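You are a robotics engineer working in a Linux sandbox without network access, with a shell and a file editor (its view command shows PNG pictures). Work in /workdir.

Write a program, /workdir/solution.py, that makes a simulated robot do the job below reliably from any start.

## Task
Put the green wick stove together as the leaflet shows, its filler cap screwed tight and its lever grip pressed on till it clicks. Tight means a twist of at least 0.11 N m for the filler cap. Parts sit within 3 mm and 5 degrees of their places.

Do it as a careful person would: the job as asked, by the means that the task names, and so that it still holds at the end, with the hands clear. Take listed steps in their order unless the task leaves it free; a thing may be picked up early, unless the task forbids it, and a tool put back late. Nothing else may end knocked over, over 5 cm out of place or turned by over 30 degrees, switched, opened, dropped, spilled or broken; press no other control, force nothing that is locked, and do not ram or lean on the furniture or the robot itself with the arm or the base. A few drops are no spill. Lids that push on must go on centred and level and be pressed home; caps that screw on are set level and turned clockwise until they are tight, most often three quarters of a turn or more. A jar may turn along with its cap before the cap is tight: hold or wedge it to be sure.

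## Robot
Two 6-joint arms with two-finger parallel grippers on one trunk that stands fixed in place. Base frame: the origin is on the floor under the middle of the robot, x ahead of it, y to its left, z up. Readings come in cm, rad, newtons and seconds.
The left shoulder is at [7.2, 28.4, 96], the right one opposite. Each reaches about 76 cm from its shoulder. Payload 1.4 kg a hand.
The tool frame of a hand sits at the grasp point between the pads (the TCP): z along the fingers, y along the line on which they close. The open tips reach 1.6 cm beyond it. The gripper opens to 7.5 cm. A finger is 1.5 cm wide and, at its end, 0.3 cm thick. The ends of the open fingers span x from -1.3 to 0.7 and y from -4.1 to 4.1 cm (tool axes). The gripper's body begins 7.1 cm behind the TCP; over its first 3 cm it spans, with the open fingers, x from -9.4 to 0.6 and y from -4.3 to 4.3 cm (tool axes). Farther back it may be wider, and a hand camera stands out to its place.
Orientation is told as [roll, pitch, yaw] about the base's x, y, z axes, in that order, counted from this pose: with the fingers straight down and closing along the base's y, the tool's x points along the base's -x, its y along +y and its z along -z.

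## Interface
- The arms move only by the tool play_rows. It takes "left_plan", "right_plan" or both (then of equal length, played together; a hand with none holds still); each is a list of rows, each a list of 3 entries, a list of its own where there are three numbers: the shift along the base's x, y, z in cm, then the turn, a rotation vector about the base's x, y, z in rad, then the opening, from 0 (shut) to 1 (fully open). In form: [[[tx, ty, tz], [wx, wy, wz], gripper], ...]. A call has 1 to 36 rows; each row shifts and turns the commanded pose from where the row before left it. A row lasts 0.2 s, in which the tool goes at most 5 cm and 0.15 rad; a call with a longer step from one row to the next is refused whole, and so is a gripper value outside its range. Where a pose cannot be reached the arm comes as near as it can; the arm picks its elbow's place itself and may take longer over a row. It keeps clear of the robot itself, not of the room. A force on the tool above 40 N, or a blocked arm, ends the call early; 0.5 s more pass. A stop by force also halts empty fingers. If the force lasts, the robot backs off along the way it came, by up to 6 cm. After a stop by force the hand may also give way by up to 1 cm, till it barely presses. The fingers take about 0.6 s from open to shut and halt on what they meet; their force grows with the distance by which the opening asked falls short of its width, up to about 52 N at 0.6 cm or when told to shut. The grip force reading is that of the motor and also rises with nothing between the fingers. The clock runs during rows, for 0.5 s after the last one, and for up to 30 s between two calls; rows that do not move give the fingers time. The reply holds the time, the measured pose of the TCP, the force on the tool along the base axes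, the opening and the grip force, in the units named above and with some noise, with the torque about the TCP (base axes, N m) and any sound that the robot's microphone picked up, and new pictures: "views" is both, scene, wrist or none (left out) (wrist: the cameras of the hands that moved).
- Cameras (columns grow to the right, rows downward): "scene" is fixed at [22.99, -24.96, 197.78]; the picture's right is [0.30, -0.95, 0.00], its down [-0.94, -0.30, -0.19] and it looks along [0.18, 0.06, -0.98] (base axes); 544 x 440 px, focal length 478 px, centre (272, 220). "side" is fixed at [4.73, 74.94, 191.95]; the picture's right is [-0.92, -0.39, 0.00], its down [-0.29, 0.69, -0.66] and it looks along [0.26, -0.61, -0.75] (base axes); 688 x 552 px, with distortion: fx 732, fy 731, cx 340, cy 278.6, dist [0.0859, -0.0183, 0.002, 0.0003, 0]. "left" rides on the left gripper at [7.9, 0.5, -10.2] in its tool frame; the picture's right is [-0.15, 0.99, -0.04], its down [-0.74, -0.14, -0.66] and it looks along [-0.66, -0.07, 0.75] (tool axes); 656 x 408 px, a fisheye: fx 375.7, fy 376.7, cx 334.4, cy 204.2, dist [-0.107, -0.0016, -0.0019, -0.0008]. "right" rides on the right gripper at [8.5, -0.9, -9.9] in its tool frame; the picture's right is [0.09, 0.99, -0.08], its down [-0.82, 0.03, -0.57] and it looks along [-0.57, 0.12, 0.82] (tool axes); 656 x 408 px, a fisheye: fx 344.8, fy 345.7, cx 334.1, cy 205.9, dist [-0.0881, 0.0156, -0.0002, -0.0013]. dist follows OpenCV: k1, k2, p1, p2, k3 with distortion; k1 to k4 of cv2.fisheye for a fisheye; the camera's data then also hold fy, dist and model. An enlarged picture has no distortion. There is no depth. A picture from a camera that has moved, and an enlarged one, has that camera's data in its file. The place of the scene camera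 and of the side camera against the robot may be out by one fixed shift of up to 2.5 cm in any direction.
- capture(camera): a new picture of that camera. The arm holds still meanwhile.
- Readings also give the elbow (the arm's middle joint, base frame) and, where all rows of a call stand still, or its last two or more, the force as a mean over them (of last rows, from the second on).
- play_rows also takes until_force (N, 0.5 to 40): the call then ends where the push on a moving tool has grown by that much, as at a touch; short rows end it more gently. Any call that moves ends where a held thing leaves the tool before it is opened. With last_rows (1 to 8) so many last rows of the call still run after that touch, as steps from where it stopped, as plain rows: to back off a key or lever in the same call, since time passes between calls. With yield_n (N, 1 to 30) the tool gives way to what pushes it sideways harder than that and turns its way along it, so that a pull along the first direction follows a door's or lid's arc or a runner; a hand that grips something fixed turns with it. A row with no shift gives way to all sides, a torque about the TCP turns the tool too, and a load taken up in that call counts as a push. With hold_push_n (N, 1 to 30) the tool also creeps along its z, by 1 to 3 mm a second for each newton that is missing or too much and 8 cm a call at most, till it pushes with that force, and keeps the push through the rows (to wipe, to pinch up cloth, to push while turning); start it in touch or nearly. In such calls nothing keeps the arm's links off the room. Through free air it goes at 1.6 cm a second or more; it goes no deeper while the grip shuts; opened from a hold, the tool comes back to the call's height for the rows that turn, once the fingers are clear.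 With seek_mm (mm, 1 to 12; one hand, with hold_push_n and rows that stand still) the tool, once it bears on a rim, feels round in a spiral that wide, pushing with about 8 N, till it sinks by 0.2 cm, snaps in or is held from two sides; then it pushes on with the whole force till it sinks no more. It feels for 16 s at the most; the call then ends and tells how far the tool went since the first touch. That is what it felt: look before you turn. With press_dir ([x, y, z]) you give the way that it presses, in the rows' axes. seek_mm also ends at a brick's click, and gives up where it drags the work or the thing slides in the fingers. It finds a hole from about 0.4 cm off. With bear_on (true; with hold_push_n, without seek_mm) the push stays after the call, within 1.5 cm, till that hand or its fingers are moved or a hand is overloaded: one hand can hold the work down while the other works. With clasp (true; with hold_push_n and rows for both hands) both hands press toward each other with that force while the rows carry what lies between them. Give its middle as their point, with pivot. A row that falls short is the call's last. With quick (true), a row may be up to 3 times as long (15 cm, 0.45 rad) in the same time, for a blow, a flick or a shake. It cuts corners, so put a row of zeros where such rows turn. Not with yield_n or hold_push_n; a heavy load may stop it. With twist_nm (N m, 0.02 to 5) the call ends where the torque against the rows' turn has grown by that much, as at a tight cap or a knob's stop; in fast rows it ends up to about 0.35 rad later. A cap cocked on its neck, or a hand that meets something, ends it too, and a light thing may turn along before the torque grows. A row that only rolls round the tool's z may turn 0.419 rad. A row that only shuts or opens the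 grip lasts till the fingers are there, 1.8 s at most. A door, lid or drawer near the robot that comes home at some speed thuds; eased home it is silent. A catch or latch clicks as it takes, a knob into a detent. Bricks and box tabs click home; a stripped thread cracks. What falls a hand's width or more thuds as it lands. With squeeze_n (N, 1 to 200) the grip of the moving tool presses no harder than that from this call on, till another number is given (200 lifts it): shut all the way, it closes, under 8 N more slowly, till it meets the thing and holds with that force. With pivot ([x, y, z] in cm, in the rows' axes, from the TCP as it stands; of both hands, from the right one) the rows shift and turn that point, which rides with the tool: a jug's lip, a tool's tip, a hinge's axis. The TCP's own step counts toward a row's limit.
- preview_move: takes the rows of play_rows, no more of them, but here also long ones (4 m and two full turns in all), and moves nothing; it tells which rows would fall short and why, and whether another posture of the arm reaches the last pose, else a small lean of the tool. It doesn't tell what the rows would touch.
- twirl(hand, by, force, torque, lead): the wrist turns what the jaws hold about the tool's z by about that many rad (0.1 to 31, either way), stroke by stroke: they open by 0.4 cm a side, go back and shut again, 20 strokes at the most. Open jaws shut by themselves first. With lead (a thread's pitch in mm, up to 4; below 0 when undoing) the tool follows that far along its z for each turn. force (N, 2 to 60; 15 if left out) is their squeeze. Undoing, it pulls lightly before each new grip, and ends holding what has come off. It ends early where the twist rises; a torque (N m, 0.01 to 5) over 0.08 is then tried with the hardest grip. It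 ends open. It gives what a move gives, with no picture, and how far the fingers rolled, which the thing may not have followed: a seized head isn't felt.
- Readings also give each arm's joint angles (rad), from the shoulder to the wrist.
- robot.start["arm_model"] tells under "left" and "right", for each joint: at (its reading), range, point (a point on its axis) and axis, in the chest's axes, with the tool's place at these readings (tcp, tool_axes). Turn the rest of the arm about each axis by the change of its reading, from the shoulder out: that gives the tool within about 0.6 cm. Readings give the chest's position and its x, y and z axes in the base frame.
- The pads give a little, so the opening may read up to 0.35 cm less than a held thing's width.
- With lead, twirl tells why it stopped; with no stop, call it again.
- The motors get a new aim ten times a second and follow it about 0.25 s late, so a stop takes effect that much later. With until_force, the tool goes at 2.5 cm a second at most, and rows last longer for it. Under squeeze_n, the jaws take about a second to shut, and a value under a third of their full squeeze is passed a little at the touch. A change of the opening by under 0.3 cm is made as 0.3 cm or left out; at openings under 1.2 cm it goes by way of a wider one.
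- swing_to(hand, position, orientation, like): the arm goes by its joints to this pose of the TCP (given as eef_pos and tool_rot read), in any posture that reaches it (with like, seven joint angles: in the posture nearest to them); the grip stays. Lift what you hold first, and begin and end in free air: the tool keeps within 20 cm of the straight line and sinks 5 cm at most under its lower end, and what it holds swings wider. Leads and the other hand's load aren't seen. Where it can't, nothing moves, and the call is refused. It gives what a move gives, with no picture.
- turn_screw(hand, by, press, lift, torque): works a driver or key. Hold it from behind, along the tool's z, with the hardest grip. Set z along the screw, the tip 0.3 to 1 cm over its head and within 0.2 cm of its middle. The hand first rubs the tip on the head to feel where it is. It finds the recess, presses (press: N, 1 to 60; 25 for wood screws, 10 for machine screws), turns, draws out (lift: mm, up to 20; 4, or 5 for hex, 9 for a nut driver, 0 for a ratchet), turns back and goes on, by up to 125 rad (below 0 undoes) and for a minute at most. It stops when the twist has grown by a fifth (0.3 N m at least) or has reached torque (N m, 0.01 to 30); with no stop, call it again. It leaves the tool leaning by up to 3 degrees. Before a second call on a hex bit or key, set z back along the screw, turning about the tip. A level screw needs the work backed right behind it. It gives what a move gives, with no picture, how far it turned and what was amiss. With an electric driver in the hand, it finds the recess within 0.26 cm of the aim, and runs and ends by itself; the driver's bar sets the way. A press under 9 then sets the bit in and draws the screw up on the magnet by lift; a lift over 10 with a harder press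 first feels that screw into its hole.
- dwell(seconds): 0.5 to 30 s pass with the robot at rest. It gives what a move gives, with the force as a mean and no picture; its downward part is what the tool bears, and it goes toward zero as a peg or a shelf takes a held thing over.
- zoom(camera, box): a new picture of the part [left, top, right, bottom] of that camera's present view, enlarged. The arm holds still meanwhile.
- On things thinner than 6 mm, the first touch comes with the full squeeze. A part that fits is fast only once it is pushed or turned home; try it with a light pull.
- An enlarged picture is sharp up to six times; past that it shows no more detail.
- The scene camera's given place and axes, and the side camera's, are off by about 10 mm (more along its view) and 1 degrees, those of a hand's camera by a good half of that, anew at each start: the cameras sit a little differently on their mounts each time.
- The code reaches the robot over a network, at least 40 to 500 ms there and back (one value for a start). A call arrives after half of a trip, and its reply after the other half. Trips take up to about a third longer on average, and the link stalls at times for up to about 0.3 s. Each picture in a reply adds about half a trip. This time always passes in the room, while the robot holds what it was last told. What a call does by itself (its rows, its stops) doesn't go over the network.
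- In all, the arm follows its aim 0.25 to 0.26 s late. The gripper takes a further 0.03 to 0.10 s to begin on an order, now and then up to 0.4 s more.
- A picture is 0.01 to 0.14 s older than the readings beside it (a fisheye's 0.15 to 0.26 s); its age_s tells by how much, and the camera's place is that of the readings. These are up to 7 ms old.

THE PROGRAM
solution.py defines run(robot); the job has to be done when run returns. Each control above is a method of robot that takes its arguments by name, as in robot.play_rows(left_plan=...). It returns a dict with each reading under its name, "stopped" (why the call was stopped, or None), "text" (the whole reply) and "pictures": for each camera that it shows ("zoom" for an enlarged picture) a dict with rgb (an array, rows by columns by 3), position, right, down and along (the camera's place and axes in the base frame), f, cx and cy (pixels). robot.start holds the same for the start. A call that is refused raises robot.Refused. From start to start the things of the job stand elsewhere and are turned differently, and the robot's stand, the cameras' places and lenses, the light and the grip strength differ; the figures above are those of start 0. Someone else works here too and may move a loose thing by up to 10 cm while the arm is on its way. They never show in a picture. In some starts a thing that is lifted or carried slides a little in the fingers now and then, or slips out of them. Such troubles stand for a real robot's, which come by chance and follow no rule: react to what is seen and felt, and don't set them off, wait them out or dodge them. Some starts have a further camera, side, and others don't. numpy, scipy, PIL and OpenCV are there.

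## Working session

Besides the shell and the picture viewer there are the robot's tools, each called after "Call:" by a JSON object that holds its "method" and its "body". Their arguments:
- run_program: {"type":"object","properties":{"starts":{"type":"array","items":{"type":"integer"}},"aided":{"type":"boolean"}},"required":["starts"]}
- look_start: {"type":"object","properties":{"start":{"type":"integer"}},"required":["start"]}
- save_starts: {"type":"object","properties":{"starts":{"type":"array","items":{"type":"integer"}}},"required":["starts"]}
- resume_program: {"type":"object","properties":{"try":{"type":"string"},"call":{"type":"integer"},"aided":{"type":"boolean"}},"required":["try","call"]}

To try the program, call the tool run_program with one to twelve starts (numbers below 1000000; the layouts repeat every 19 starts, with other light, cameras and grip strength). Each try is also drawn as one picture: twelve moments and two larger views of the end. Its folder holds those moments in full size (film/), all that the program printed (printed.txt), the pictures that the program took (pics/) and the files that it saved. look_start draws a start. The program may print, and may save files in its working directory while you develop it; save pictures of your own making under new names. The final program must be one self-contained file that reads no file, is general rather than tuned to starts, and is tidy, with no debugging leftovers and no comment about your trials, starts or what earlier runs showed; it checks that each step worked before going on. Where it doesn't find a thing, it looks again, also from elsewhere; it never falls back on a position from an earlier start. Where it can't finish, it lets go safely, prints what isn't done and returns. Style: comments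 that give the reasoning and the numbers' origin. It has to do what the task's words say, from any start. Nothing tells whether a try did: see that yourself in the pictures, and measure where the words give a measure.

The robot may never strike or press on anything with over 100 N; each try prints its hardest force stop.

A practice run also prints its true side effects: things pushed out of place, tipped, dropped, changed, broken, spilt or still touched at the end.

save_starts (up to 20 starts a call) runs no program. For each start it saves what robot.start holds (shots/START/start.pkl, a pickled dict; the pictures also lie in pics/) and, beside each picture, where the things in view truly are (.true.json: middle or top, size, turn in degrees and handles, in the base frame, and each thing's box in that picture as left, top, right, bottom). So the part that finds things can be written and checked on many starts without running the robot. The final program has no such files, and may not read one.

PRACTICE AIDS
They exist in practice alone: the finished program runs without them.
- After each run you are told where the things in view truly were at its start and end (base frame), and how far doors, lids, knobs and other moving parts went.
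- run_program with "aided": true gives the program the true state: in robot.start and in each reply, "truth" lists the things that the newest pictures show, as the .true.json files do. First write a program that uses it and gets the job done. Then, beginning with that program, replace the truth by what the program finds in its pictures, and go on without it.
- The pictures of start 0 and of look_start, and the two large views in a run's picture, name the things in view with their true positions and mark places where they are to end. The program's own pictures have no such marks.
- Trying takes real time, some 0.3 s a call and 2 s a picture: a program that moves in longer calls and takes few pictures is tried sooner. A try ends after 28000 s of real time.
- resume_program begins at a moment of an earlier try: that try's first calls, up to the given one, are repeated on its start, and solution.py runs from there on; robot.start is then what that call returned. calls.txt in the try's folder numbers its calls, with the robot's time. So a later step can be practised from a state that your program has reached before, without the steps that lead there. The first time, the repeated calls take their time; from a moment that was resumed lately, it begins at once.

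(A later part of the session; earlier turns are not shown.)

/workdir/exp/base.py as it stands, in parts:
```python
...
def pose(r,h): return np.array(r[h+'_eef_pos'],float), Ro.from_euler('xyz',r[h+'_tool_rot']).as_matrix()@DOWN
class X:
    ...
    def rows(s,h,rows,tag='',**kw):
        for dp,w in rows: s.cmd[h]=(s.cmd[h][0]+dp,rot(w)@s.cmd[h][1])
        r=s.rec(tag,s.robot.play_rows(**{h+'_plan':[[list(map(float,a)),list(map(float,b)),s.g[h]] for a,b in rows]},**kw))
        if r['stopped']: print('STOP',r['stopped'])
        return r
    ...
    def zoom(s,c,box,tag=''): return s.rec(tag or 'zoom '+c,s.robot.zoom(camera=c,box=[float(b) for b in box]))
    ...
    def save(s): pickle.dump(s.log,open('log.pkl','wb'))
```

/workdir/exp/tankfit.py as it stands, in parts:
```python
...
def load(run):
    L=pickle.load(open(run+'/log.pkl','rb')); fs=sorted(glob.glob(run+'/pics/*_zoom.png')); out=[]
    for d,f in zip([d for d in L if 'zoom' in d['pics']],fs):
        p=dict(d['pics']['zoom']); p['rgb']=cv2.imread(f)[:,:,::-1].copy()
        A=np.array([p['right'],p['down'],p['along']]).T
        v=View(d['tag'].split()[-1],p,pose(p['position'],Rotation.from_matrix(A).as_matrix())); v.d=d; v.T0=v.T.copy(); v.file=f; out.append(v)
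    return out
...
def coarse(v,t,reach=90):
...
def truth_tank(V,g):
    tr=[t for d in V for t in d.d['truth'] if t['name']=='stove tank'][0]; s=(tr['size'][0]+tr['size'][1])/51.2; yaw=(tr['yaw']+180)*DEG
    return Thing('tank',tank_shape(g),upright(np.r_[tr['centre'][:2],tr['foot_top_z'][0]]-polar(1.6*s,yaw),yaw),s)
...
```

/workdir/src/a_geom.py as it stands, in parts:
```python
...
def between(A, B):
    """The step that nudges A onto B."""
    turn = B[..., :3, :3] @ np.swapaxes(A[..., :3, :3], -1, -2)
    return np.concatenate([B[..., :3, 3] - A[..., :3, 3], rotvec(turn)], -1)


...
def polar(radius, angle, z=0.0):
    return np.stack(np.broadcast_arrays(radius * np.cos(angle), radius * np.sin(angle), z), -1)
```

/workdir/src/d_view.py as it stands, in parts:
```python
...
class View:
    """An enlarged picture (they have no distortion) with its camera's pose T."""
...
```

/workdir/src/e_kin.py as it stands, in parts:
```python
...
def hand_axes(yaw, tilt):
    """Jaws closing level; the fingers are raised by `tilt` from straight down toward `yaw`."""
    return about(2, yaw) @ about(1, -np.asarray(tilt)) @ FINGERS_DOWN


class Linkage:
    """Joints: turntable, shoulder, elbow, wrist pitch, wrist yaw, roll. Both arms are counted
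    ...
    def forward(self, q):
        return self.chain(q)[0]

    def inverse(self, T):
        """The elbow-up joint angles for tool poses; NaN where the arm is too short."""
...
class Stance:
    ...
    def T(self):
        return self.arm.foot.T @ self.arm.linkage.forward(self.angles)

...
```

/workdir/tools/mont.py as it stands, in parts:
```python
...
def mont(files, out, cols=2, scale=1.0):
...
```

```bash
cd /workdir && cat exp/parts1.py exp/finger.py exp/leaf.py exp/grid.py tools/mont.py; ls shots/0 shots/0/pics; cat shots/0/pics/000_scene.true.json | head -c 1800
```

```text
from geofit import *
import sys
P,tank=pickle.load(open('tmp/parts13.pkl','rb')); S=tank.scale; Z=tank.T[2,3]
def tube(c,top): return lambda g:Shape(lathe([(g['ri'],0),(g['ro'],0),(g['ro'],g['h']),(g['ri'],g['h']),(g['ri'],0)],c,colours={2:top},blind=(4,)))
def rod(g,at,c): return lathe([(g['r'],g['h']),(g['r'],g['z1']),(g['rt'],g['z2']),(0,g['z2'])],c,at,blind=(0,))
def fin(g,k): return block([about2(k)@[r,y*g['w'],z] for y in(-1,1) for r,z in((g['f1'],0),(g['f2'],0),(g['f2'],g['fh']),(g['f0'],g['fh']),(g['f0'],g['fl']))],BLACK)
about2=lambda k:rot([0,0,k*np.pi/2])
M=dict(
narrow=(tube(TIN,COTTON),dict(ri=2.75,ro=2.9,h=8.),[38.7,47,0]),
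wide=(tube(TIN,COTTON),dict(ri=4.85,ro=5.,h=9.),[28.8,-27,0]),
shield=(tube(GREEN,PALE_GREEN),dict(ri=5.95,ro=6.1,h=10.),[49,-25.5,0]),
spreader=(lambda g:Shape(lathe([(0,g['z0']),(g['r'],g['z0']),(g['r'],g['z1']),(g['k'],g['z2']),(g['k'],g['z3']),(g['kt'],g['z4']),(0,g['z4'])],IRON,colours={3:BLACK})),dict(z0=.8,r=3.1,z1=1.05,z2=1.3,k=.7,z3=2.65,kt=.5,z4=2.9),[30.2,34,0]),
cap=(lambda g:Shape(lathe([(0,0),(g['r'],0),(g['r'],g['h']),(0,g['h'])],BRASS)),dict(r=1.45,h=1.7),[25.7,3.8,0]),
grip=(lambda g:Shape(lathe([(0,.01),(g['ri'],.01),(g['r0'],0),(g['r1'],g['z1']),(g['r2'],g['z2']),(0,g['z2'])],RED,colours={0:BLACK})),dict(ri=.45,r0=.75,r1=1.1,z1=2.2,r2=.8,z2=2.7),[21.7,35.3,None]),
ring=(lambda g:Shape(lathe([(g['ri'],g['z0']),(g['ro'],g['z0']),(g['ro'],g['z2']),(g['rr'],g['z2']),(g['rr'],g['z1']),(g['ri'],g['z1']),(g['ri'],g['z0'])],GREEN,colours={2:PALE_GREEN},blind=(6,)),*[lathe([(g['rv'],g['z1']),(0,g['z1']+.1)],STEEL,polar(g['R'],k*120*DEG)) for k in range(3)]),dict(ri=6.6,ro=11.3,rr=11.,z0=1.4,z1=1.8,z2=2.8,rv=.5,R=9.5),[59,-45.6,None]),
stand=(lambda g:Shape(lathe([(g['ri'],0),(g['ro'],0),(g['ro'],g['h']),(g['ri'],g['h']),(g['ri'],0)],BLACK,blind=(4,)),*[fin(g,k) for k in range(4)]),dict(ri=7.1,ro=8.2,h=.7,w=.3,f0=4.2,f1=7.,f2=10.5,fh=2.6,fl=1.9),[49.1,27.1,None]),
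rack8=(lambda g:Shape(box((-g['a'],g['a']),(-g['b'],g['b']),(0,g['h']),OAK),*[rod(g,(i*g['dx'],j*g['dy']),COTTON) for i in(-1.5,-.5,.5,1.5) for j in(-.5,.5)]),dict(a=7.5,b=4.,h=4.5,dx=3.6,dy=4.,r=.45,rt=.3,z1=11.2,z2=11.6),[27.8,21.8,77*DEG]),
rack3=(lambda g:Shape(box((-g['a'],g['a']),(-g['b'],g['b']),(0,g['h']),OAK),*[rod(g,(i*g['dx'],0),BLACK) for i in(-1,0,1)]),dict(a=7,b=3.,h=4.5,dx=4.5,r=.6,rt=.4,z1=14.8,z2=15.1),[30.4,-43.4,-61*DEG]))
def fitpart(W,make,g,T,sd,keys=None,reaches=(20,14,10,7,5,4,3,2,2),S=S,others=()):
    keys=list(g) if keys is None else keys; t=Thing('p',make(g),T,S); K=len(keys); dc=np.zeros((len(W),6)); T0=[v.T for v in W]; dt=np.zeros(6)
    for reach in reaches:
        shapes={k:make({**g,k:g[k]+1e-4}) for k in keys}; R=[];Wt=[];J=[]
        for i,v in enumerate(W):
            o=Outline(v,t,others,6); o.spacing=6; tg,n,w=o.search(reach); X=t.at(o.own); f=lambda X,T:((v.project(X,T)-tg)*n).sum(1); r=f(X,v.T); j=np.zeros((len(r),K+6+6*len(W)))
            if K: j[:,:K]=np.array([(f(t.at(o.own+1e-4*d),v.T)-r)/1e-4 for d in shape_jac(o,make,g,keys,shapes)]).T
            j[:,K:K+6]=np.array([(f(apply(nudge(t.T,e*1e-4),o.own*S),v.T)-r)/1e-4 for e in np.eye(6)]).T
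            j[:,K+6+6*i:K+12+6*i]=np.array([(f(X,nudge(v.T,e*1e-4))-r)/1e-4 for e in np.eye(6)]).T
            R.append(r);Wt.append(w*(w>.25)*.3);J.append(j)
        R,Wt,J=map(np.concatenate,(R,Wt,J)); pr=np.r_[[10.]*K,1/np.square(sd),np.tile([400]*3+[2.5e5]*3,len(W))]; x0=np.r_[np.zeros(K),dt,dc.ravel()]; d=np.zeros(len(pr))
        for it in range(8):
            w=Wt/(1+((R+J@d)/(reach/3))**2)**2; d=-np.linalg.solve(J.T@(J*w[:,None])+np.diag(pr),J.T@(w*R)+pr*x0)
        g={**g,**{k:g[k]+x for k,x in zip(keys,d)}}; t.shape=make(g); dt+=d[K:K+6]; t.T=nudge(T,dt); dc+=d[K+6:].reshape(-1,6)
        for v,a,b in zip(W,T0,dc): v.T=nudge(a,b)
    return g,t
if __name__=='__main__':
  ims=[]
  for name in sys.argv[1:] or M:
    make,g,(x,y,yaw)=M[name]; W=P[name]; lie=pose([0,0,1.],rot([0,82*DEG,0]))@pose([0,0,-1.5]) if name=='grip' else np.eye(4); sh=make(g)
    if yaw is None: yaw=max(np.arange(0,360 if name=='grip' else 120,3)*DEG,key=lambda a:sum(Outline(v,Thing('p',sh,upright([x,y,Z],a)@lie,S)).search(8)[2].mean() for v in W[:3]))
    g,t=fitpart(W,make,g,upright([x,y,Z],yaw)@lie,[1,1,1,.2,.2,.2] if name=='grip' else [1,1,.05,.002,.002,.2])
    print(name,{k:round(float(x),2) for k,x in g.items()},t.T[:3,3]-[0,0,Z],t.T[:3,2],np.array([Outline(v,t).support() for v in W]).round(2)); ims.append(draw(W[1],[Outline(W[1],t)])[::-1,::-1])
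  mont(ims,'tmp/a.png',5,.55)
from grid import *
from geofit import geofit
F=dict(zt=1.55,xt0=-.55,xt1=.55,yt=.27,zk=-1.2,xk0=-1.9,xk1=.6,yk=.85,yki=.05,zm=-3.8,xm0=-4.3,zb=-5.8,xb0=-8.8,xb1=.6,yb=2.85,ybi=.2,yb1=2.85,yti=0.,ymi=.15)
def finger(g,s):
    a=(g['zm']-g['zk'])/(g['zb']-g['zk']); mix=lambda p,q:g[p]+a*(g[q]-g[p])
    sec=lambda z,x0,x1,yi,y0,y1:[(x0,s*yi,z),(x1,s*yi,z),(x0,s*y0,z),(x1,s*y1,z)]
    S=[sec(g['zt'],g['xt0'],g['xt1'],g['yti'],g['yt'],g['yt']),sec(g['zk'],g['xk0'],g['xk1'],g['yki'],g['yk'],g['yk']),sec(g['zm'],g['xm0'],mix('xk1','xb1'),g['ymi'],mix('yk','yb'),mix('yk','yb')),sec(g['zb'],g['xb0'],g['xb1'],g['ybi'],g['yb'],g['yb'])]
    return [np.array(a+b) for a,b in zip(S,S[1:])]
def hand(g,gap): return Shape(*[block(c+[0,s*gap/2,0],BLACK) for s in(1,-1) for c in finger(g,s)],box((-9.4,.6),(-4.3,4.3),(-9.2,-6.6),BLACK,False))
if __name__=='__main__':
    tool,M,r,dq=calib(13,'right'); print(M[:3,3])
    V=load('runs/005_start13'); t=truth_tank(V,G); coarse(V[0],t); Ts=V[0].T
    V=load('runs/006_start13'); S=[v for v in V if v.name=='scene']; D=[v for v in V if v.name=='side']; W=V[-5:]
    for v in S: v.T=Ts
    for v in W: v.T=tool(v.d)@M
    ims=[]
    for v in (S[6],S[10],D[3],W[0],W[2],W[3]):
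        th=Thing('h',hand(F,v.d['right_finger_gap']),tool(v.d))
        if v.name=='side': coarse(v,th)
        ims.append((255*(draw(v,[Outline(v,th)])/255)**.6).astype(np.uint8))
    mont(ims,'tmp/a.png',3,.8)
from grid import *
def sview(s,c):
    st=pickle.load(open(f'shots/{s}/start.pkl','rb')); p=dict(st['pictures'][c])
    if 'dist' in p: K=np.array([[p['f'],0,p['cx']-.5],[0,p['fy'],p['cy']-.5],[0,0,1]]); K2=K.copy(); K2[1,1]=p['f']; p['rgb']=cv2.undistort(p['rgb'],K,np.array(p['dist'],float),None,K2)
    v=View(c,p,pose(p['position'],Rotation.from_matrix(np.array([p['right'],p['down'],p['along']]).T).as_matrix()))
    import json; v.d=dict(truth=json.load(open(f'shots/{s}/pics/000_scene.true.json'))['things']); return v
if __name__=='__main__':
    a,b=sview(6,'scene'),sview(6,'side'); t=truth_tank([a],G); print(coarse(a,t,25),coarse(b,t,25),t.T[:3,3])
    c=sview(1,'scene'); t1=truth_tank([c],G); coarse(c,t1,25); d=sview(1,'side'); coarse(d,t1,25)
    mont([cv2.resize(c.rgb[:,:,::-1],None,fx=1.25,fy=1.25),d.rgb[:,:,::-1],plane(c,np.eye(4),0,1,(-30,30),(-60,60),4.6,89.3,step=10)],'tmp/a.png',3)
    pickle.dump((c,d,t1),open('tmp/l.pkl','wb'))
from tankfit import *
from e_kin import *
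import kin
from scipy.optimize import least_squares
def calib(s,h):
    F=[f for f in pickle.load(open(f'tmp/fix{s}.pkl','rb')) if f[0]==h and f[4]>.83]; st=pickle.load(open(f'shots/{s}/start.pkl','rb')); K=Linkage(st,h)
    tr=[t for f in F for t in f[3]['truth'] if t['name']=='stove tank'][0]; C=np.r_[tr['centre'][:2],tr['foot_top_z'][1]]
    Tr=np.array([pose(*kin.pose(f[3],h)) for f in F]); T1=np.array([f[2] for f in F]); T1[:,:3,3]=C+(T1[:,:3,3]-C)*.9945; M=pose(*kin.mount(st,h))
    def tool(x,Tr): Q=K.inverse(inv(K.foot)@Tr); return nudge(K.foot,x[:6])@K.forward(Q+K.sag(Q)+x[6:12])
    def res(x): return between(tool(x,Tr),T1@inv(nudge(M,x[12:])))
    x=least_squares(lambda x:np.r_[(res(x)/spread(.03,.001)).ravel(),x/np.r_[spread(.7,.012),[.03]*6,spread(.5,.008)]],np.zeros(18)).x
    return (lambda d:tool(x,pose(*kin.pose(d,h)))),nudge(M,x[12:]),res(x).std(0),K.inverse(inv(K.foot)@Tr[0])-kin.qof(F[0][3],h)
def plane(v,T,a,b,ra,rb,ppc,fix=0,gam=.6,step=1):
    A,B=np.meshgrid(np.arange(ra[0],ra[1],1/ppc),np.arange(rb[0],rb[1],1/ppc)); P=np.full(A.shape+(3,),float(fix)); P[...,a]=A; P[...,b]=B
    im=cv2.remap(v.rgb[:,:,::-1].copy(),v.project(apply(T,P)).astype(np.float32),None,cv2.INTER_CUBIC); im=(255*(im/255.)**gam).astype(np.uint8); o=im.copy()
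    for k in range(int(ra[0]),int(ra[1])+1):
        if k%step==0: u=int((k-ra[0])*ppc); cv2.line(o,(u,0),(u,9999),(255,0,0) if k else (0,0,255)); cv2.putText(im,str(k),(u,12),0,.4,(0,0,255)); cv2.putText(o,str(k),(u,12),0,.4,(0,0,255))
    for k in range(int(rb[0]),int(rb[1])+1):
        if k%step==0: u=int((k-rb[0])*ppc); cv2.line(o,(0,u),(9999,u),(255,0,0) if k else (0,0,255)); cv2.putText(im,str(k),(0,u),0,.4,(0,0,255)); cv2.putText(o,str(k),(0,u),0,.4,(0,0,255))
    return cv2.addWeighted(im,.75,o,.25,0)
if __name__=='__main__':
    tool,M,r,dq=calib(13,'right'); print(r,dq)
    V=load('runs/005_start13'); t=truth_tank(V,G); coarse(V[0],t); Ts=V[0].T
    V=load('runs/006_start13'); S=[v for v in V if v.name=='scene']
    for v in S: v.T=Ts
    print([v.d['right_finger_gap'] for v in S[::2]], [apply(inv(tool(v.d)),Ts[:3,3]) for v in S[::2]])
    mont([plane(S[2],tool(S[2].d),1,2,(-7,7),(-11,3),42),plane(S[6],tool(S[6].d),0,2,(-11,3),(-11,3),42),plane(S[1],tool(S[1].d),1,2,(-14,14),(-26,2),21,-3,step=2),plane(S[7],tool(S[7].d),0,2,(-14,14),(-26,2),21,step=2)],'tmp/a.png',2)
import sys, cv2, numpy as np
def mont(files, out, cols=2, scale=1.0):
    ims=[cv2.imread(f) if isinstance(f,str) else f for f in files]
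    ims=[cv2.resize(i,None,fx=scale,fy=scale,interpolation=cv2.INTER_AREA if scale<1 else cv2.INTER_CUBIC) for i in ims]
    h=max(i.shape[0] for i in ims); w=max(i.shape[1] for i in ims)
    rows=(len(ims)+cols-1)//cols
    o=np.zeros((rows*h,cols*w,3),np.uint8)
    for k,i in enumerate(ims):
        i=i.copy()
        if isinstance(files[k],str):
            cv2.putText(i,'/'.join(files[k].split('/')[-3::2])[-26:-4],(3,12),cv2.FONT_HERSHEY_SIMPLEX,0.4,(255,0,255),1)
        o[k//cols*h:k//cols*h+i.shape[0],k%cols*w:k%cols*w+i.shape[1]]=i
    cv2.imwrite(out,o)
if __name__=='__main__':
    mont(sys.argv[4:],sys.argv[1],int(sys.argv[2]),float(sys.argv[3]))
shots/0:
pics
start.pkl

shots/0/pics:
000_left.json
000_left.png
000_left.true.json
000_right.json
000_right.png
000_right.true.json
000_scene.json
000_scene.png
000_scene.true.json
000_side.json
000_side.png
000_side.true.json
{"time_s": 0.0, "things": [{"name": "stove tank", "centre": [50.5, -11.5, 79.2], "size": [25.6, 22.6, 9.6], "yaw": -81.0, "tilt": 0, "foot_top_z": [74.4, 84.0], "box": [201, 143, 302, 231]}, {"name": "stove wick", "centre": [28.0, 4.2, 80.1], "size": [0.8, 0.8, 10.3], "yaw": 105.0, "tilt": 0, "foot_top_z": [75.0, 85.3]}, {"name": "stove wick", "centre": [40.4, -59.6, 80.1], "size": [0.8, 0.8, 10.3], "yaw": 179.0, "tilt": 0, "foot_top_z": [75.0, 85.3], "box": [422, 276, 435, 281]}, {"name": "stove wick", "centre": [39.7, -56.3, 80.1], "size": [0.8, 0.8, 10.3], "yaw": 44.0, "tilt": 0, "foot_top_z": [75.0, 85.3], "box": [409, 274, 421, 279]}, {"name": "stove wick", "centre": [39.0, -53.0, 80.1], "size": [0.8, 0.8, 10.3], "yaw": -53.0, "tilt": 0, "foot_top_z": [75.0, 85.3], "box": [395, 273, 406, 278]}, {"name": "stove wick", "centre": [37.4, -63.7, 80.1], "size": [0.8, 0.8, 10.3], "yaw": 39.0, "tilt":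 0, "foot_top_z": [75.0, 85.3], "box": [435, 293, 449, 297]}, {"name": "stove wick", "centre": [27.9, 8.4, 80.1], "size": [0.8, 0.8, 10.3], "yaw": -17.0, "tilt": 0, "foot_top_z": [75.0, 85.3], "box": [139, 240, 150, 248]}, {"name": "stove wick", "centre": [36.0, -57.1, 80.1], "size": [0.8, 0.8, 10.3], "yaw": 74.0, "tilt": 0, "foot_top_z": [75.0, 85.3], "box": [408, 290, 420, 295]}, {"name": "stove wick", "centre": [28.1, 0.0, 80.1], "size": [0.8, 0.8, 10.3], "yaw": -172.0, "tilt": 0, "foot_top_z": [75.0, 85.3], "box": [174, 250, 183, 257]}, {"name": "narrow burner sleeve", "centre": [44.0, 29.2, 78.2], "size": [5.5, 5.5, 7.5], "yaw": 163.0, "tilt": 0, "foot_top_z": [74.4, 81.9], "box": [77, 148, 108, 176]}, {"name": "wide burner sleeve", "centre": [59.2, -40.3, 78.6], "size": [9.4, 9.4, 8.5], "yaw": -24.0, "tilt": 0, "foot_top_z": [74.4, 82.9], "box": [348, 164, 391, 207]}, {"
```

View /workdir/start0/pics/000_side.png

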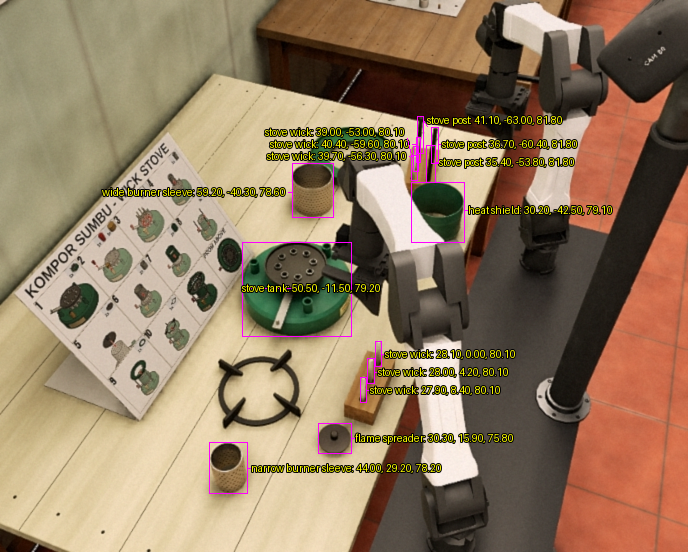

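```bash
cd /workdir && python3 tools/mont.py tmp/a.png 4 0.9 $(for s in 0 1 2 3 4 5 6 7 8 9 10 11; do echo shots/$s/pics/000_scene.png; done); ls runs/002_start0/pics runs/003_start4/pics runs/004_start2/pics | head -60; python3 - <<'E'
import pickle
st=pickle.load(open('shots/0/start.pkl','rb'))
print({k:(v if k not in('pictures','arm_model','text') else '...') for k,v in st.items()})
print(st['text'][:1500])
print({c:{k:(v if k!='rgb' else v.shape) for k,v in p.items()} for c,p in st['pictures'].items()}['left'])
E
```

```text
runs/002_start0/pics:
000_left.json
000_left.png
000_right.json
000_right.png
000_scene.json
000_scene.png
000_side.json
000_side.png
001_zoom.json
001_zoom.png
002_zoom.json
002_zoom.png
003_zoom.json
003_zoom.png
004_zoom.json
004_zoom.png
005_zoom.json
005_zoom.png
006_zoom.json
006_zoom.png
007_zoom.json
007_zoom.png
008_zoom.json
008_zoom.png
009_zoom.json
009_zoom.png
010_zoom.json
010_zoom.png
011_zoom.json
011_zoom.png
012_zoom.json
012_zoom.png

runs/003_start4/pics:
000_left.json
000_left.png
000_right.json
000_right.png
000_scene.json
000_scene.png
000_side.json
000_side.png
001_zoom.json
001_zoom.png
002_zoom.json
002_zoom.png
003_zoom.json
003_zoom.png
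004_zoom.json
004_zoom.png
005_zoom.json
005_zoom.png
006_zoom.json
006_zoom.png
007_zoom.json
007_zoom.png
008_zoom.json
008_zoom.png
009_zoom.json
{'stopped': None, 'text': '...', 'time_s': 0.0, 'left_eef_pos': [27.4, -2.0, 98.52], 'left_tool_rot': [-0.005, -0.011, -0.001], 'left_ft_force': [-0.3, -0.1, 0.6], 'left_moment': [0.0, 0.01, 0.0], 'left_finger_gap': 7.5, 'left_gripper_force': 0.1, 'left_joint angles': [0.895, 0.559, 0.0, 1.086, 1.487, 1.576, 0.892], 'left_elbow': [16.01, 17.52, 118.39], 'right_eef_pos': [17.37, -53.61, 98.37], 'right_tool_rot': [-0.005, 0.0, 0.002], 'right_ft_force': [0.0, 0.2, -0.1], 'right_moment': [-0.02, -0.03, 0.01], 'right_finger_gap': 7.5, 'right_gripper_force': 0.1, 'right_joint angles': [-0.981, 0.04, 0.0, 1.772, 1.326, 1.574, -0.983], 'right_elbow': [7.69, -32.49, 122.41], 'chest position': [-0.0, 0.01, 96.01], 'chest axes': [[1.0, 0.0, 0.0], [0.0, 1.0, 0.0], [0.0, 0.0, 1.0]], 'pictures': '...', 'arm_model': '...'}
time_s: 0.0
left_eef_pos: [27.4, -2.0, 98.52]
left_tool_rot: [-0.005, -0.011, -0.001]
left_ft_force: [-0.3, -0.1, 0.6]
left_moment: [0.0, 0.01, 0.0]
left_finger_gap: 7.5
left_gripper_force: 0.1
left_joint angles: [0.895, 0.559, 0.0, 1.086, 1.487, 1.576, 0.892]
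left_elbow: [16.01, 17.52, 118.39]
right_eef_pos: [17.37, -53.61, 98.37]
right_tool_rot: [-0.005, 0.0, 0.002]
right_ft_force: [0.0, 0.2, -0.1]
right_moment: [-0.02, -0.03, 0.01]
right_finger_gap: 7.5
right_gripper_force: 0.1
right_joint angles: [-0.981, 0.04, 0.0, 1.772, 1.326, 1.574, -0.983]
right_elbow: [7.69, -32.49, 122.41]
chest position: [-0.0, 0.01, 96.01]
chest axes: [[1.0, 0.0, 0.0], [0.0, 1.0, 0.0], [0.0, 0.0, 1.0]]
{'position': array([ 19.38,  -1.51, 108.74]), 'right': array([0.151 , 0.9879, 0.0346]), 'down': array([ 0.7324, -0.1353,  0.6672]), 'along': array([ 0.6639, -0.0755, -0.744 ]), 'f': 375.7, 'cx': 334.4, 'cy': 204.2, 'fy': 376.7, 'dist': array([-0.107 , -0.0016, -0.0019, -0.0008]), 'model': 'fisheye', 'age_s': 0.25, 'rgb': (408, 656, 3)}
```

View /workdir/tmp/a.png

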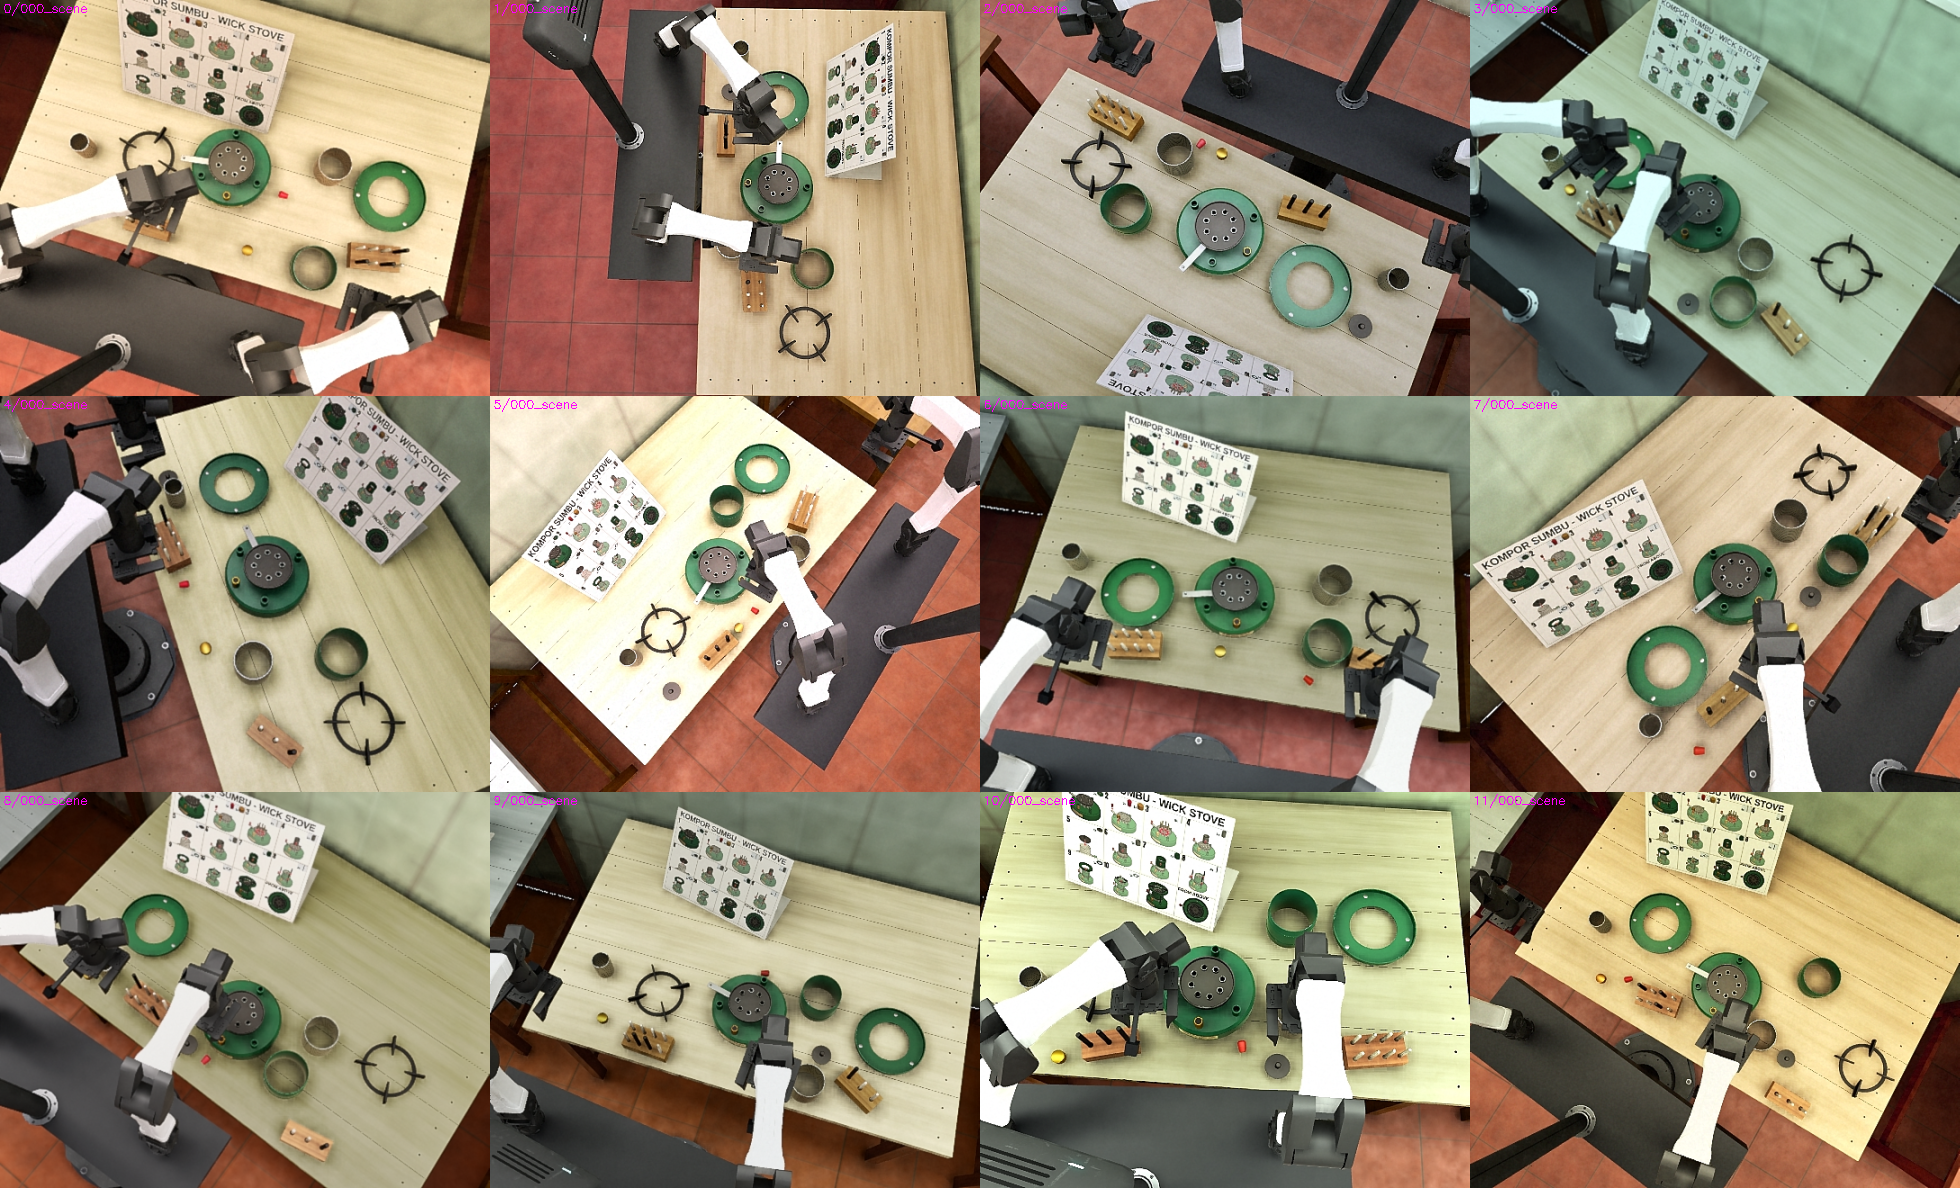

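```bash
cd /workdir && python3 - <<'E'
import pickle,numpy as np
np.set_printoptions(precision=1,suppress=True,linewidth=200)
S=[pickle.load(open(f'shots/{s}/start.pkl','rb')) for s in range(19)]
for c in('scene','side'):
    P=np.array([s['pictures'][c]['position'] for s in S]); print(c,P.min(0),P.max(0)); print(P[:,:2].round().astype(int).tolist())
for h in('left','right'):
    P=np.array([s[h+'_eef_pos'] for s in S]); print(h,P.min(0),P.max(0))
print(S[0]['arm_model']['left']['range'],S[0]['arm_model']['right']['range'])
E
cat > solution.py <<'E'
import sys; sys.path[:0]=['/workdir/exp','/workdir/src']
from base import *
import e_kin as K
def run(robot):
    x=X(robot)
    for h,s in(('left',1),('right',-1)):
        L=K.Linkage(robot.start,h); T0=K.pose(*pose(x.r,h))
        q0=L.inverse(K.inv(L.foot)@T0); q1=L.inverse(K.pose(K.polar(26,s*1.85,6),K.hand_axes(s*1.85,.35)))
        Ts=L.foot@L.forward(np.linspace(q0,q1,36)); d=K.between(Ts[:-1],Ts[1:])
        x.rows(h,[(a[:3],a[3:]) for a in d])
    for c in('scene','side'):
        if c not in robot.start['pictures']: print('no',c); continue
        H,W=robot.start['pictures'][c]['rgb'].shape[:2]
        for i in range(3):
            for j in range(3): x.zoom(c,[W*j/3,H*i/3,W*(j+1)/3,H*(i+1)/3])
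    x.save()
E
```

```text
scene [-14.4 -56.7 184.8] [ 66.5  34.8 227. ]
[[23, -25], [31, -46], [66, -5], [-2, -57], [41, -51], [28, 35], [17, -11], [28, 14], [9, -54], [8, -25], [1, -18], [33, -19], [15, -5], [20, -19], [31, -40], [-14, -36], [18, 27], [7, 2], [-14, 2]]
side [ -43.8 -167.6  140.2] [122.6 127.7 224.2]
[[5, 75], [-35, 128], [-1, -168], [11, -84], [32, -99], [-44, 82], [55, 66], [123, -1], [88, 28], [32, 50], [109, -44], [-2, 28], [101, 17], [-38, -75], [0, 23], [63, -86], [111, -11], [62, -94], [-7, -161]]
left [26.5 -2.9 97.2] [ 32.8  43.4 103.2]
right [ 15.6 -54.8  97. ] [ 33.2  -6.3 103.2]
[[-2.58309, 3.01942], [-1.53589, 2.05949], [0.0, 0.0], [0.03491, 3.05433], [-1.53589, 1.53589], [0.03491, 3.10669], [-2.05949, 2.05949]] [[-2.58309, 3.01942], [-1.53589, 2.05949], [0.0, 0.0], [0.03491, 3.05433], [-1.53589, 1.53589], [0.03491, 3.10669], [-2.05949, 2.05949]]
```

Call:
{"method": "run_program", "body": {"starts": [19,20,21,28,37,36], "aided": true}}

```text
start 19: the program ran to its end; ended at 25 s after 20 calls; force stops 0; side effects: none; picture: runs/008_start19/film.png
truly, at the start (base frame, cm): stove tank middle [50.5, -11.5, 79.2], turned -81.0 degrees; stove wick middle [28.0, 4.2, 80.1], turned 105.0 degrees; stove wick middle [40.4, -59.6, 80.1], turned 179.0 degrees; stove wick middle [39.7, -56.3, 80.1], turned 44.0 degrees; stove wick middle [39.0, -53.0, 80.1], turned -53.0 degrees; stove wick middle [37.4, -63.7, 80.1], turned 39.0 degrees; stove wick middle [27.9, 8.4, 80.1], turned -17.0 degrees; stove wick middle [36.0, -57.1, 80.1], turned 74.0 degrees; stove wick middle [28.1, 0.0, 80.1], turned -172.0 degrees; narrow burner sleeve middle [44.0, 29.2, 78.2], turned 163.0 degrees; wide burner sleeve middle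 [59.2, -40.3, 78.6], turned -24.0 degrees; heat shield middle [30.2, -42.5, 79.1], turned 149.0 degrees; flame spreader middle [30.3, 15.9, 75.8], turned 24.0 degrees; stove post middle [35.4, -53.8, 81.8], turned -132.0 degrees; stove post middle [36.7, -60.4, 81.8], turned -91.0 degrees; stove post middle [41.1, -63.0, 81.8], turned -69.0 degrees
truly, at the end (base frame, cm): stove tank middle [50.5, -11.5, 79.2], turned -81.0 degrees; stove wick middle [28.0, 4.2, 80.1], turned 105.0 degrees; stove wick middle [40.4, -59.6, 80.1], turned 179.0 degrees; stove wick middle [39.7, -56.3, 80.1], turned 44.0 degrees; stove wick middle [39.0, -53.0, 80.1], turned -53.0 degrees; stove wick middle [37.4, -63.7, 80.1], turned 39.0 degrees; stove wick middle [27.9, 8.4, 80.1], turned -17.0 degrees; stove wick middle [36.0, -57.1, 80.1], turned 74.0 degrees; stove wick middle [28.1, 0.0, 80.1], turned -172.0 degrees; narrow burner sleeve middle [44.0, 29.2, 78.2], turned 163.0 degrees; wide burner sleeve middle [59.2, -40.3, 78.6], turned -24.0 degrees; heat shield middle [30.2, -42.5, 79.1], turned 149.0 degrees; flame spreader middle [30.3, 15.9, 75.8], turned 24.0 degrees; stove post middle [35.4, -53.8, 81.8], turned -132.0 degrees; stove post middle [36.7, -60.4, 81.8], turned -91.0 degrees; stove post middle [41.1, -63.0, 81.8], turned -69.0 degrees

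start 20: the program ran to its end; ended at 17 s after 20 calls; force stops 0; side effects: none; picture: runs/008_start20/film.png
truly, at the start (base frame, cm): stove tank middle [41.6, -11.1, 78.1], turned -92.0 degrees; stove wick middle [32.6, -39.5, 79.1], turned 136.0 degrees; stove wick middle [36.5, -39.2, 79.1], turned -54.0 degrees; stove wick middle [33.2, -46.5, 79.1], turned -145.0 degrees; stove wick middle [33.5, -50.0, 79.1], turned 92.0 degrees; stove wick middle [36.8, -42.7, 79.1], turned 40.0 degrees; stove wick middle [24.8, 8.8, 79.1], turned -19.0 degrees; stove wick middle [37.1, -46.2, 79.1], turned 49.0 degrees; stove wick middle [37.4, -49.6, 79.1], turned 82.0 degrees; narrow burner sleeve middle [28.7, 33.5, 77.0], turned -155.0 degrees; wide burner sleeve middle [27.8, -31.2, 77.5], turned -90.0 degrees; heat shield middle [52.6, -38.2, 78.0], turned 30.0 degrees; flame spreader middle [25.6, 20.9, 74.6], turned 161.0 degrees; stove post middle [32.9, -43.0, 80.8], turned -121.0 degrees; stove post middle [24.8, 4.5, 80.8], turned -83.0 degrees; stove post middle [24.9, 0.1, 80.8], turned 101.0 degrees
truly, at the end (base frame, cm): stove tank middle [41.6, -11.1, 78.1], turned -92.0 degrees; stove wick middle [32.6, -39.5, 79.1], turned 136.0 degrees; stove wick middle [36.5, -39.2, 79.1], turned -54.0 degrees; stove wick middle [33.2, -46.5, 79.1], turned -145.0 degrees; stove wick middle [33.5, -50.0, 79.1], turned 92.0 degrees; stove wick middle [36.8, -42.7, 79.1], turned 40.0 degrees; stove wick middle [24.8, 8.8, 79.1], turned -19.0 degrees; stove wick middle [37.1, -46.2, 79.1], turned 49.0 degrees; stove wick middle [37.4, -49.6, 79.1], turned 82.0 degrees; narrow burner sleeve middle [28.7, 33.5, 77.0], turned -155.0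 degrees; wide burner sleeve middle [27.8, -31.2, 77.5], turned -90.0 degrees; heat shield middle [52.6, -38.2, 78.0], turned 30.0 degrees; flame spreader middle [25.6, 20.9, 74.6], turned 161.0 degrees; stove post middle [32.9, -43.0, 80.8], turned -121.0 degrees; stove post middle [24.8, 4.5, 80.8], turned -83.0 degrees; stove post middle [24.9, 0.1, 80.8], turned 101.0 degrees

start 21: the program ran to its end; ended at 17 s after 20 calls; force stops 0; side effects: none; picture: runs/008_start21/film.png
truly, at the start (base frame, cm): stove tank middle [46.0, -19.2, 79.8], turned 162.0 degrees; stove wick middle [24.2, -56.0, 80.8], turned 20.0 degrees; stove wick middle [23.8, -59.5, 80.8], turned -120.0 degrees; stove wick middle [23.4, -63.1, 80.8], turned -145.0 degrees; stove wick middle [23.0, -66.7, 80.8], turned -8.0 degrees; stove wick middle [28.1, -56.4, 80.8], turned 13.0 degrees; stove wick middle [27.8, -59.9, 80.8], turned -138.0 degrees; stove wick middle [27.4, -63.5, 80.8], turned 151.0 degrees; stove wick middle [27.0, -67.1, 80.8], turned -31.0 degrees; narrow burner sleeve middle [38.1, 28.7, 78.7], turned -10.0 degrees; wide burner sleeve middle [29.6, -39.3, 79.2], turned -91.0 degrees; heat shield middle [49.9, -44.4, 79.7], turned -20.0 degrees; flame spreader middle [52.5, 25.5, 76.1], turned 109.0 degrees; stove post middle [29.6, 5.0, 82.5], turned -3.0 degrees; stove post middle [30.3, 0.5, 82.5], turned -24.0 degrees; stove post middle [30.9, -3.9, 82.5], turned 59.0 degrees
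truly, at the end (base frame, cm): stove tank middle [46.0, -19.2, 79.8], turned 162.0 degrees; stove wick middle [24.2, -56.0, 80.8], turned 20.0 degrees; stove wick middle [23.8, -59.5, 80.8], turned -120.0 degrees; stove wick middle [23.4, -63.1, 80.8], turned -145.0 degrees; stove wick middle [23.0, -66.7, 80.8], turned -8.0 degrees; stove wick middle [28.1, -56.4, 80.8], turned 13.0 degrees; stove wick middle [27.8, -59.9, 80.8], turned -138.0 degrees; stove wick middle [27.4, -63.5, 80.8], turned 151.0 degrees; stove wick middle [27.0, -67.1, 80.8], turned -31.0 degrees; narrow burner sleeve middle [38.1, 28.7, 78.7], turned -10.0 degrees; wide burner sleeve middle [29.6, -39.3, 79.2], turned -91.0 degrees; heat shield middle [49.9, -44.4, 79.7], turned -20.0 degrees; flame spreader middle [52.5, 25.5, 76.1], turned 109.0 degrees; stove post middle [29.6, 5.0, 82.5], turned -3.0 degrees; stove post middle [30.3, 0.5, 82.5], turned -24.0 degrees; stove post middle [30.9, -3.9, 82.5], turned 59.0 degrees

start 28: the program ran to its end; ended at 29 s after 20 calls; force stops 0; side effects: none; picture: runs/008_start28/film.png
truly, at the start (base frame, cm): stove tank middle [59.7, -7.6, 78.0], turned -97.0 degrees; stove wick middle [47.2, -50.5, 79.0], turned -51.0 degrees; stove wick middle [49.1, -46.7, 79.0], turned -79.0 degrees; stove wick middle [36.6, 19.5, 79.0], turned 43.0 degrees; stove wick middle [37.1, 9.4, 79.0], turned 26.0 degrees; stove wick middle [40.4, 19.7, 79.0], turned -15.0 degrees; stove wick middle [40.5, 16.3, 79.0], turned -139.0 degrees; stove wick middle [40.7, 13.0, 79.0], turned -166.0 degrees; stove wick middle [40.9, 9.6, 79.0], turned -7.0 degrees; narrow burner sleeve middle [55.6, 38.3, 77.0], turned -146.0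 degrees; wide burner sleeve middle [44.5, -32.3, 77.5], turned 159.0 degrees; heat shield middle [70.5, -27.6, 77.9], turned -2.0 degrees; flame spreader middle [55.3, -33.9, 74.6], turned -85.0 degrees; stove post middle [50.9, -42.9, 80.6], turned 97.0 degrees; stove post middle [37.0, 12.8, 80.6], turned 128.0 degrees; stove post middle [36.8, 16.2, 80.6], turned 173.0 degrees
truly, at the end (base frame, cm): stove tank middle [59.7, -7.6, 78.0], turned -97.0 degrees; stove wick middle [47.2, -50.5, 79.0], turned -51.0 degrees; stove wick middle [49.1, -46.7, 79.0], turned -79.0 degrees; stove wick middle [36.6, 19.5, 79.0], turned 43.0 degrees; stove wick middle [37.1, 9.4, 79.0], turned 26.0 degrees; stove wick middle [40.4, 19.7, 79.0], turned -15.0 degrees; stove wick middle [40.5, 16.3, 79.0], turned -139.0 degrees; stove wick middle [40.7, 13.0, 79.0], turned -166.0 degrees; stove wick middle [40.9, 9.6, 79.0], turned -7.0 degrees; narrow burner sleeve middle [55.6, 38.3, 77.0], turned -146.0 degrees; wide burner sleeve middle [44.5, -32.3, 77.5], turned 159.0 degrees; heat shield middle [70.5, -27.6, 77.9], turned -2.0 degrees; flame spreader middle [55.3, -33.9, 74.6], turned -85.0 degrees; stove post middle [50.9, -42.9, 80.6], turned 97.0 degrees; stove post middle [37.0, 12.8, 80.6], turned 128.0 degrees; stove post middle [36.8, 16.2, 80.6], turned 173.0 degrees

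start 37: the program ran to its end; ended at 28 s after 20 calls; force stops 0; side effects: none; picture: runs/008_start37/film.png
truly, at the start (base frame, cm): stove tank middle [45.8, -23.9, 79.9], turned -91.0 degrees; stove wick middle [26.7, -5.8, 80.9], turned 73.0 degrees; stove wick middle [26.4, -9.3, 80.9], turned 115.0 degrees; stove wick middle [30.6, -6.2, 80.9], turned -145.0 degrees; stove wick middle [26.0, -12.8, 80.9], turned -36.0 degrees; stove wick middle [30.7, -66.3, 80.9], turned 133.0 degrees; stove wick middle [30.2, -9.7, 80.9], turned -55.0 degrees; stove wick middle [29.9, -13.2, 80.9], turned -139.0 degrees; stove wick middle [29.8, -70.6, 80.9], turned 25.0 degrees; narrow burner sleeve middle [36.0, 27.4, 78.9], turned 165.0 degrees; wide burner sleeve middle [31.2, -51.0, 79.3], turned 120.0 degrees; heat shield middle [63.6, -44.4, 79.8], turned 157.0 degrees; flame spreader middle [23.5, 19.3, 76.4], turned -65.0 degrees; stove post middle [31.6, -62.0, 82.6], turned 14.0 degrees; stove post middle [25.6, -16.3, 82.6], turned -19.0 degrees; stove post middle [29.5, -16.7, 82.6], turned -41.0 degrees
truly, at the end (base frame, cm): stove tank middle [45.8, -23.9, 79.9], turned -91.0 degrees; stove wick middle [26.7, -5.8, 80.9], turned 73.0 degrees; stove wick middle [26.4, -9.3, 80.9], turned 115.0 degrees; stove wick middle [30.6, -6.2, 80.9], turned -145.0 degrees; stove wick middle [26.0, -12.8, 80.9], turned -36.0 degrees; stove wick middle [30.7, -66.3, 80.9], turned 133.0 degrees; stove wick middle [30.2, -9.7, 80.9], turned -55.0 degrees; stove wick middle [29.9, -13.2, 80.9], turned -139.0 degrees; stove wick middle [29.8, -70.6, 80.9], turned 25.0 degrees; narrow burner sleeve middle [36.0, 27.4, 78.9], turned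 165.0 degrees; wide burner sleeve middle [31.2, -51.0, 79.3], turned 120.0 degrees; heat shield middle [63.6, -44.4, 79.8], turned 157.0 degrees; flame spreader middle [23.5, 19.3, 76.4], turned -65.0 degrees; stove post middle [31.6, -62.0, 82.6], turned 14.0 degrees; stove post middle [25.6, -16.3, 82.6], turned -19.0 degrees; stove post middle [29.5, -16.7, 82.6], turned -41.0 degrees

start 36: the program ran to its end; ended at 22 s after 20 calls; force stops 0; side effects: none; picture: runs/008_start36/film.png
truly, at the start (base frame, cm): stove tank middle [48.3, -12.8, 78.5], turned -12.0 degrees; stove wick middle [34.4, 13.9, 79.4], turned -179.0 degrees; stove wick middle [30.8, 10.4, 79.4], turned 168.0 degrees; stove wick middle [31.0, 7.1, 79.4], turned -44.0 degrees; stove wick middle [39.7, -44.2, 79.4], turned 68.0 degrees; stove wick middle [41.8, -52.3, 79.4], turned -75.0 degrees; stove wick middle [30.7, 13.8, 79.4], turned -10.0 degrees; stove wick middle [34.7, 7.2, 79.4], turned 87.0 degrees; stove wick middle [34.8, 3.9, 79.4], turned -128.0 degrees; narrow burner sleeve middle [34.2, 37.2, 77.4], turned 29.0 degrees; wide burner sleeve middle [57.2, -33.4, 77.9], turned -85.0 degrees; heat shield middle [39.4, -33.5, 78.4], turned -94.0 degrees; flame spreader middle [35.1, 30.0, 75.1], turned 158.0 degrees; stove post middle [31.1, 3.7, 81.0], turned 11.0 degrees; stove post middle [40.7, -48.2, 81.0], turned -63.0 degrees; stove post middle [34.6, 10.6, 81.0], turned 149.0 degrees
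truly, at the end (base frame, cm): stove tank middle [48.3, -12.8, 78.5], turned -12.0 degrees; stove wick middle [34.4, 13.9, 79.4], turned -179.0 degrees; stove wick middle [30.8, 10.4, 79.4], turned 168.0 degrees; stove wick middle [31.0, 7.1, 79.4], turned -44.0 degrees; stove wick middle [39.7, -44.2, 79.4], turned 68.0 degrees; stove wick middle [41.8, -52.3, 79.4], turned -75.0 degrees; stove wick middle [30.7, 13.8, 79.4], turned -10.0 degrees; stove wick middle [34.7, 7.2, 79.4], turned 87.0 degrees; stove wick middle [34.8, 3.9, 79.4], turned -128.0 degrees; narrow burner sleeve middle [34.2, 37.2, 77.4], turned 29.0 degrees; wide burner sleeve middle [57.2, -33.4, 77.9], turned -85.0 degrees; heat shield middle [39.4, -33.5, 78.4], turned -94.0 degrees; flame spreader middle [35.1, 30.0, 75.1], turned 158.0 degrees; stove post middle [31.1, 3.7, 81.0], turned 11.0 degrees; stove post middle [40.7, -48.2, 81.0], turned -63.0 degrees; stove post middle [34.6, 10.6, 81.0], turned 149.0 degrees
```

```bash
cd /workdir && cat > exp/mosaic.py <<'E'
from grid import *
def mosaic(V):
    f=np.median([v.f for v in V]); lo=np.min([-(v.centre+.5)/v.f for v in V],0); hi=np.max([(v.size-v.centre-.5)/v.f for v in V],0)
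    size=np.round((hi-lo)*f).astype(int); rgb=np.zeros((size[1],size[0],3),np.uint8); c=-lo*f
    for v in V:
        k=f/v.f; cv2.warpAffine(v.rgb,np.c_[np.eye(2)*k,c-.5-k*v.centre],tuple(size),rgb,borderMode=cv2.BORDER_TRANSPARENT)
    m=View(V[0].name,dict(rgb=rgb,f=f,cx=c[0],cy=c[1]),V[0].T); m.d=V[0].d; return m
if __name__=='__main__':
    ims=[]
    for s in (19,20,21,28,37,36):
        V=load(f'runs/008_start{s}'); t=truth_tank(V,G); print(s,len(V),[round(v.f) for v in V[::4]],V[0].T[:3,3])
        m=mosaic(V[:9]); print(coarse(m,t,60)); ims.append(m.rgb[:,:,::-1])
    mont(ims,'tmp/a.png',3,.4)
E
PYTHONPATH=exp python3 exp/mosaic.py
```

```text
Traceback (most recent call last):
  File "/workdir/exp/mosaic.py", line 1, in <module>
    from grid import *
  File "/workdir/exp/grid.py", line 1, in <module>
    from tankfit import *
  File "/workdir/exp/tankfit.py", line 2, in <module>
    from d_view import *
  File "/workdir/src/d_view.py", line 1, in <module>
    from b_shape import *
  File "/workdir/src/b_shape.py", line 1, in <module>
    from a_geom import *
  File "/workdir/src/a_geom.py", line 3, in <module>
    import cv2
ModuleNotFoundError: No module named 'cv2'
```

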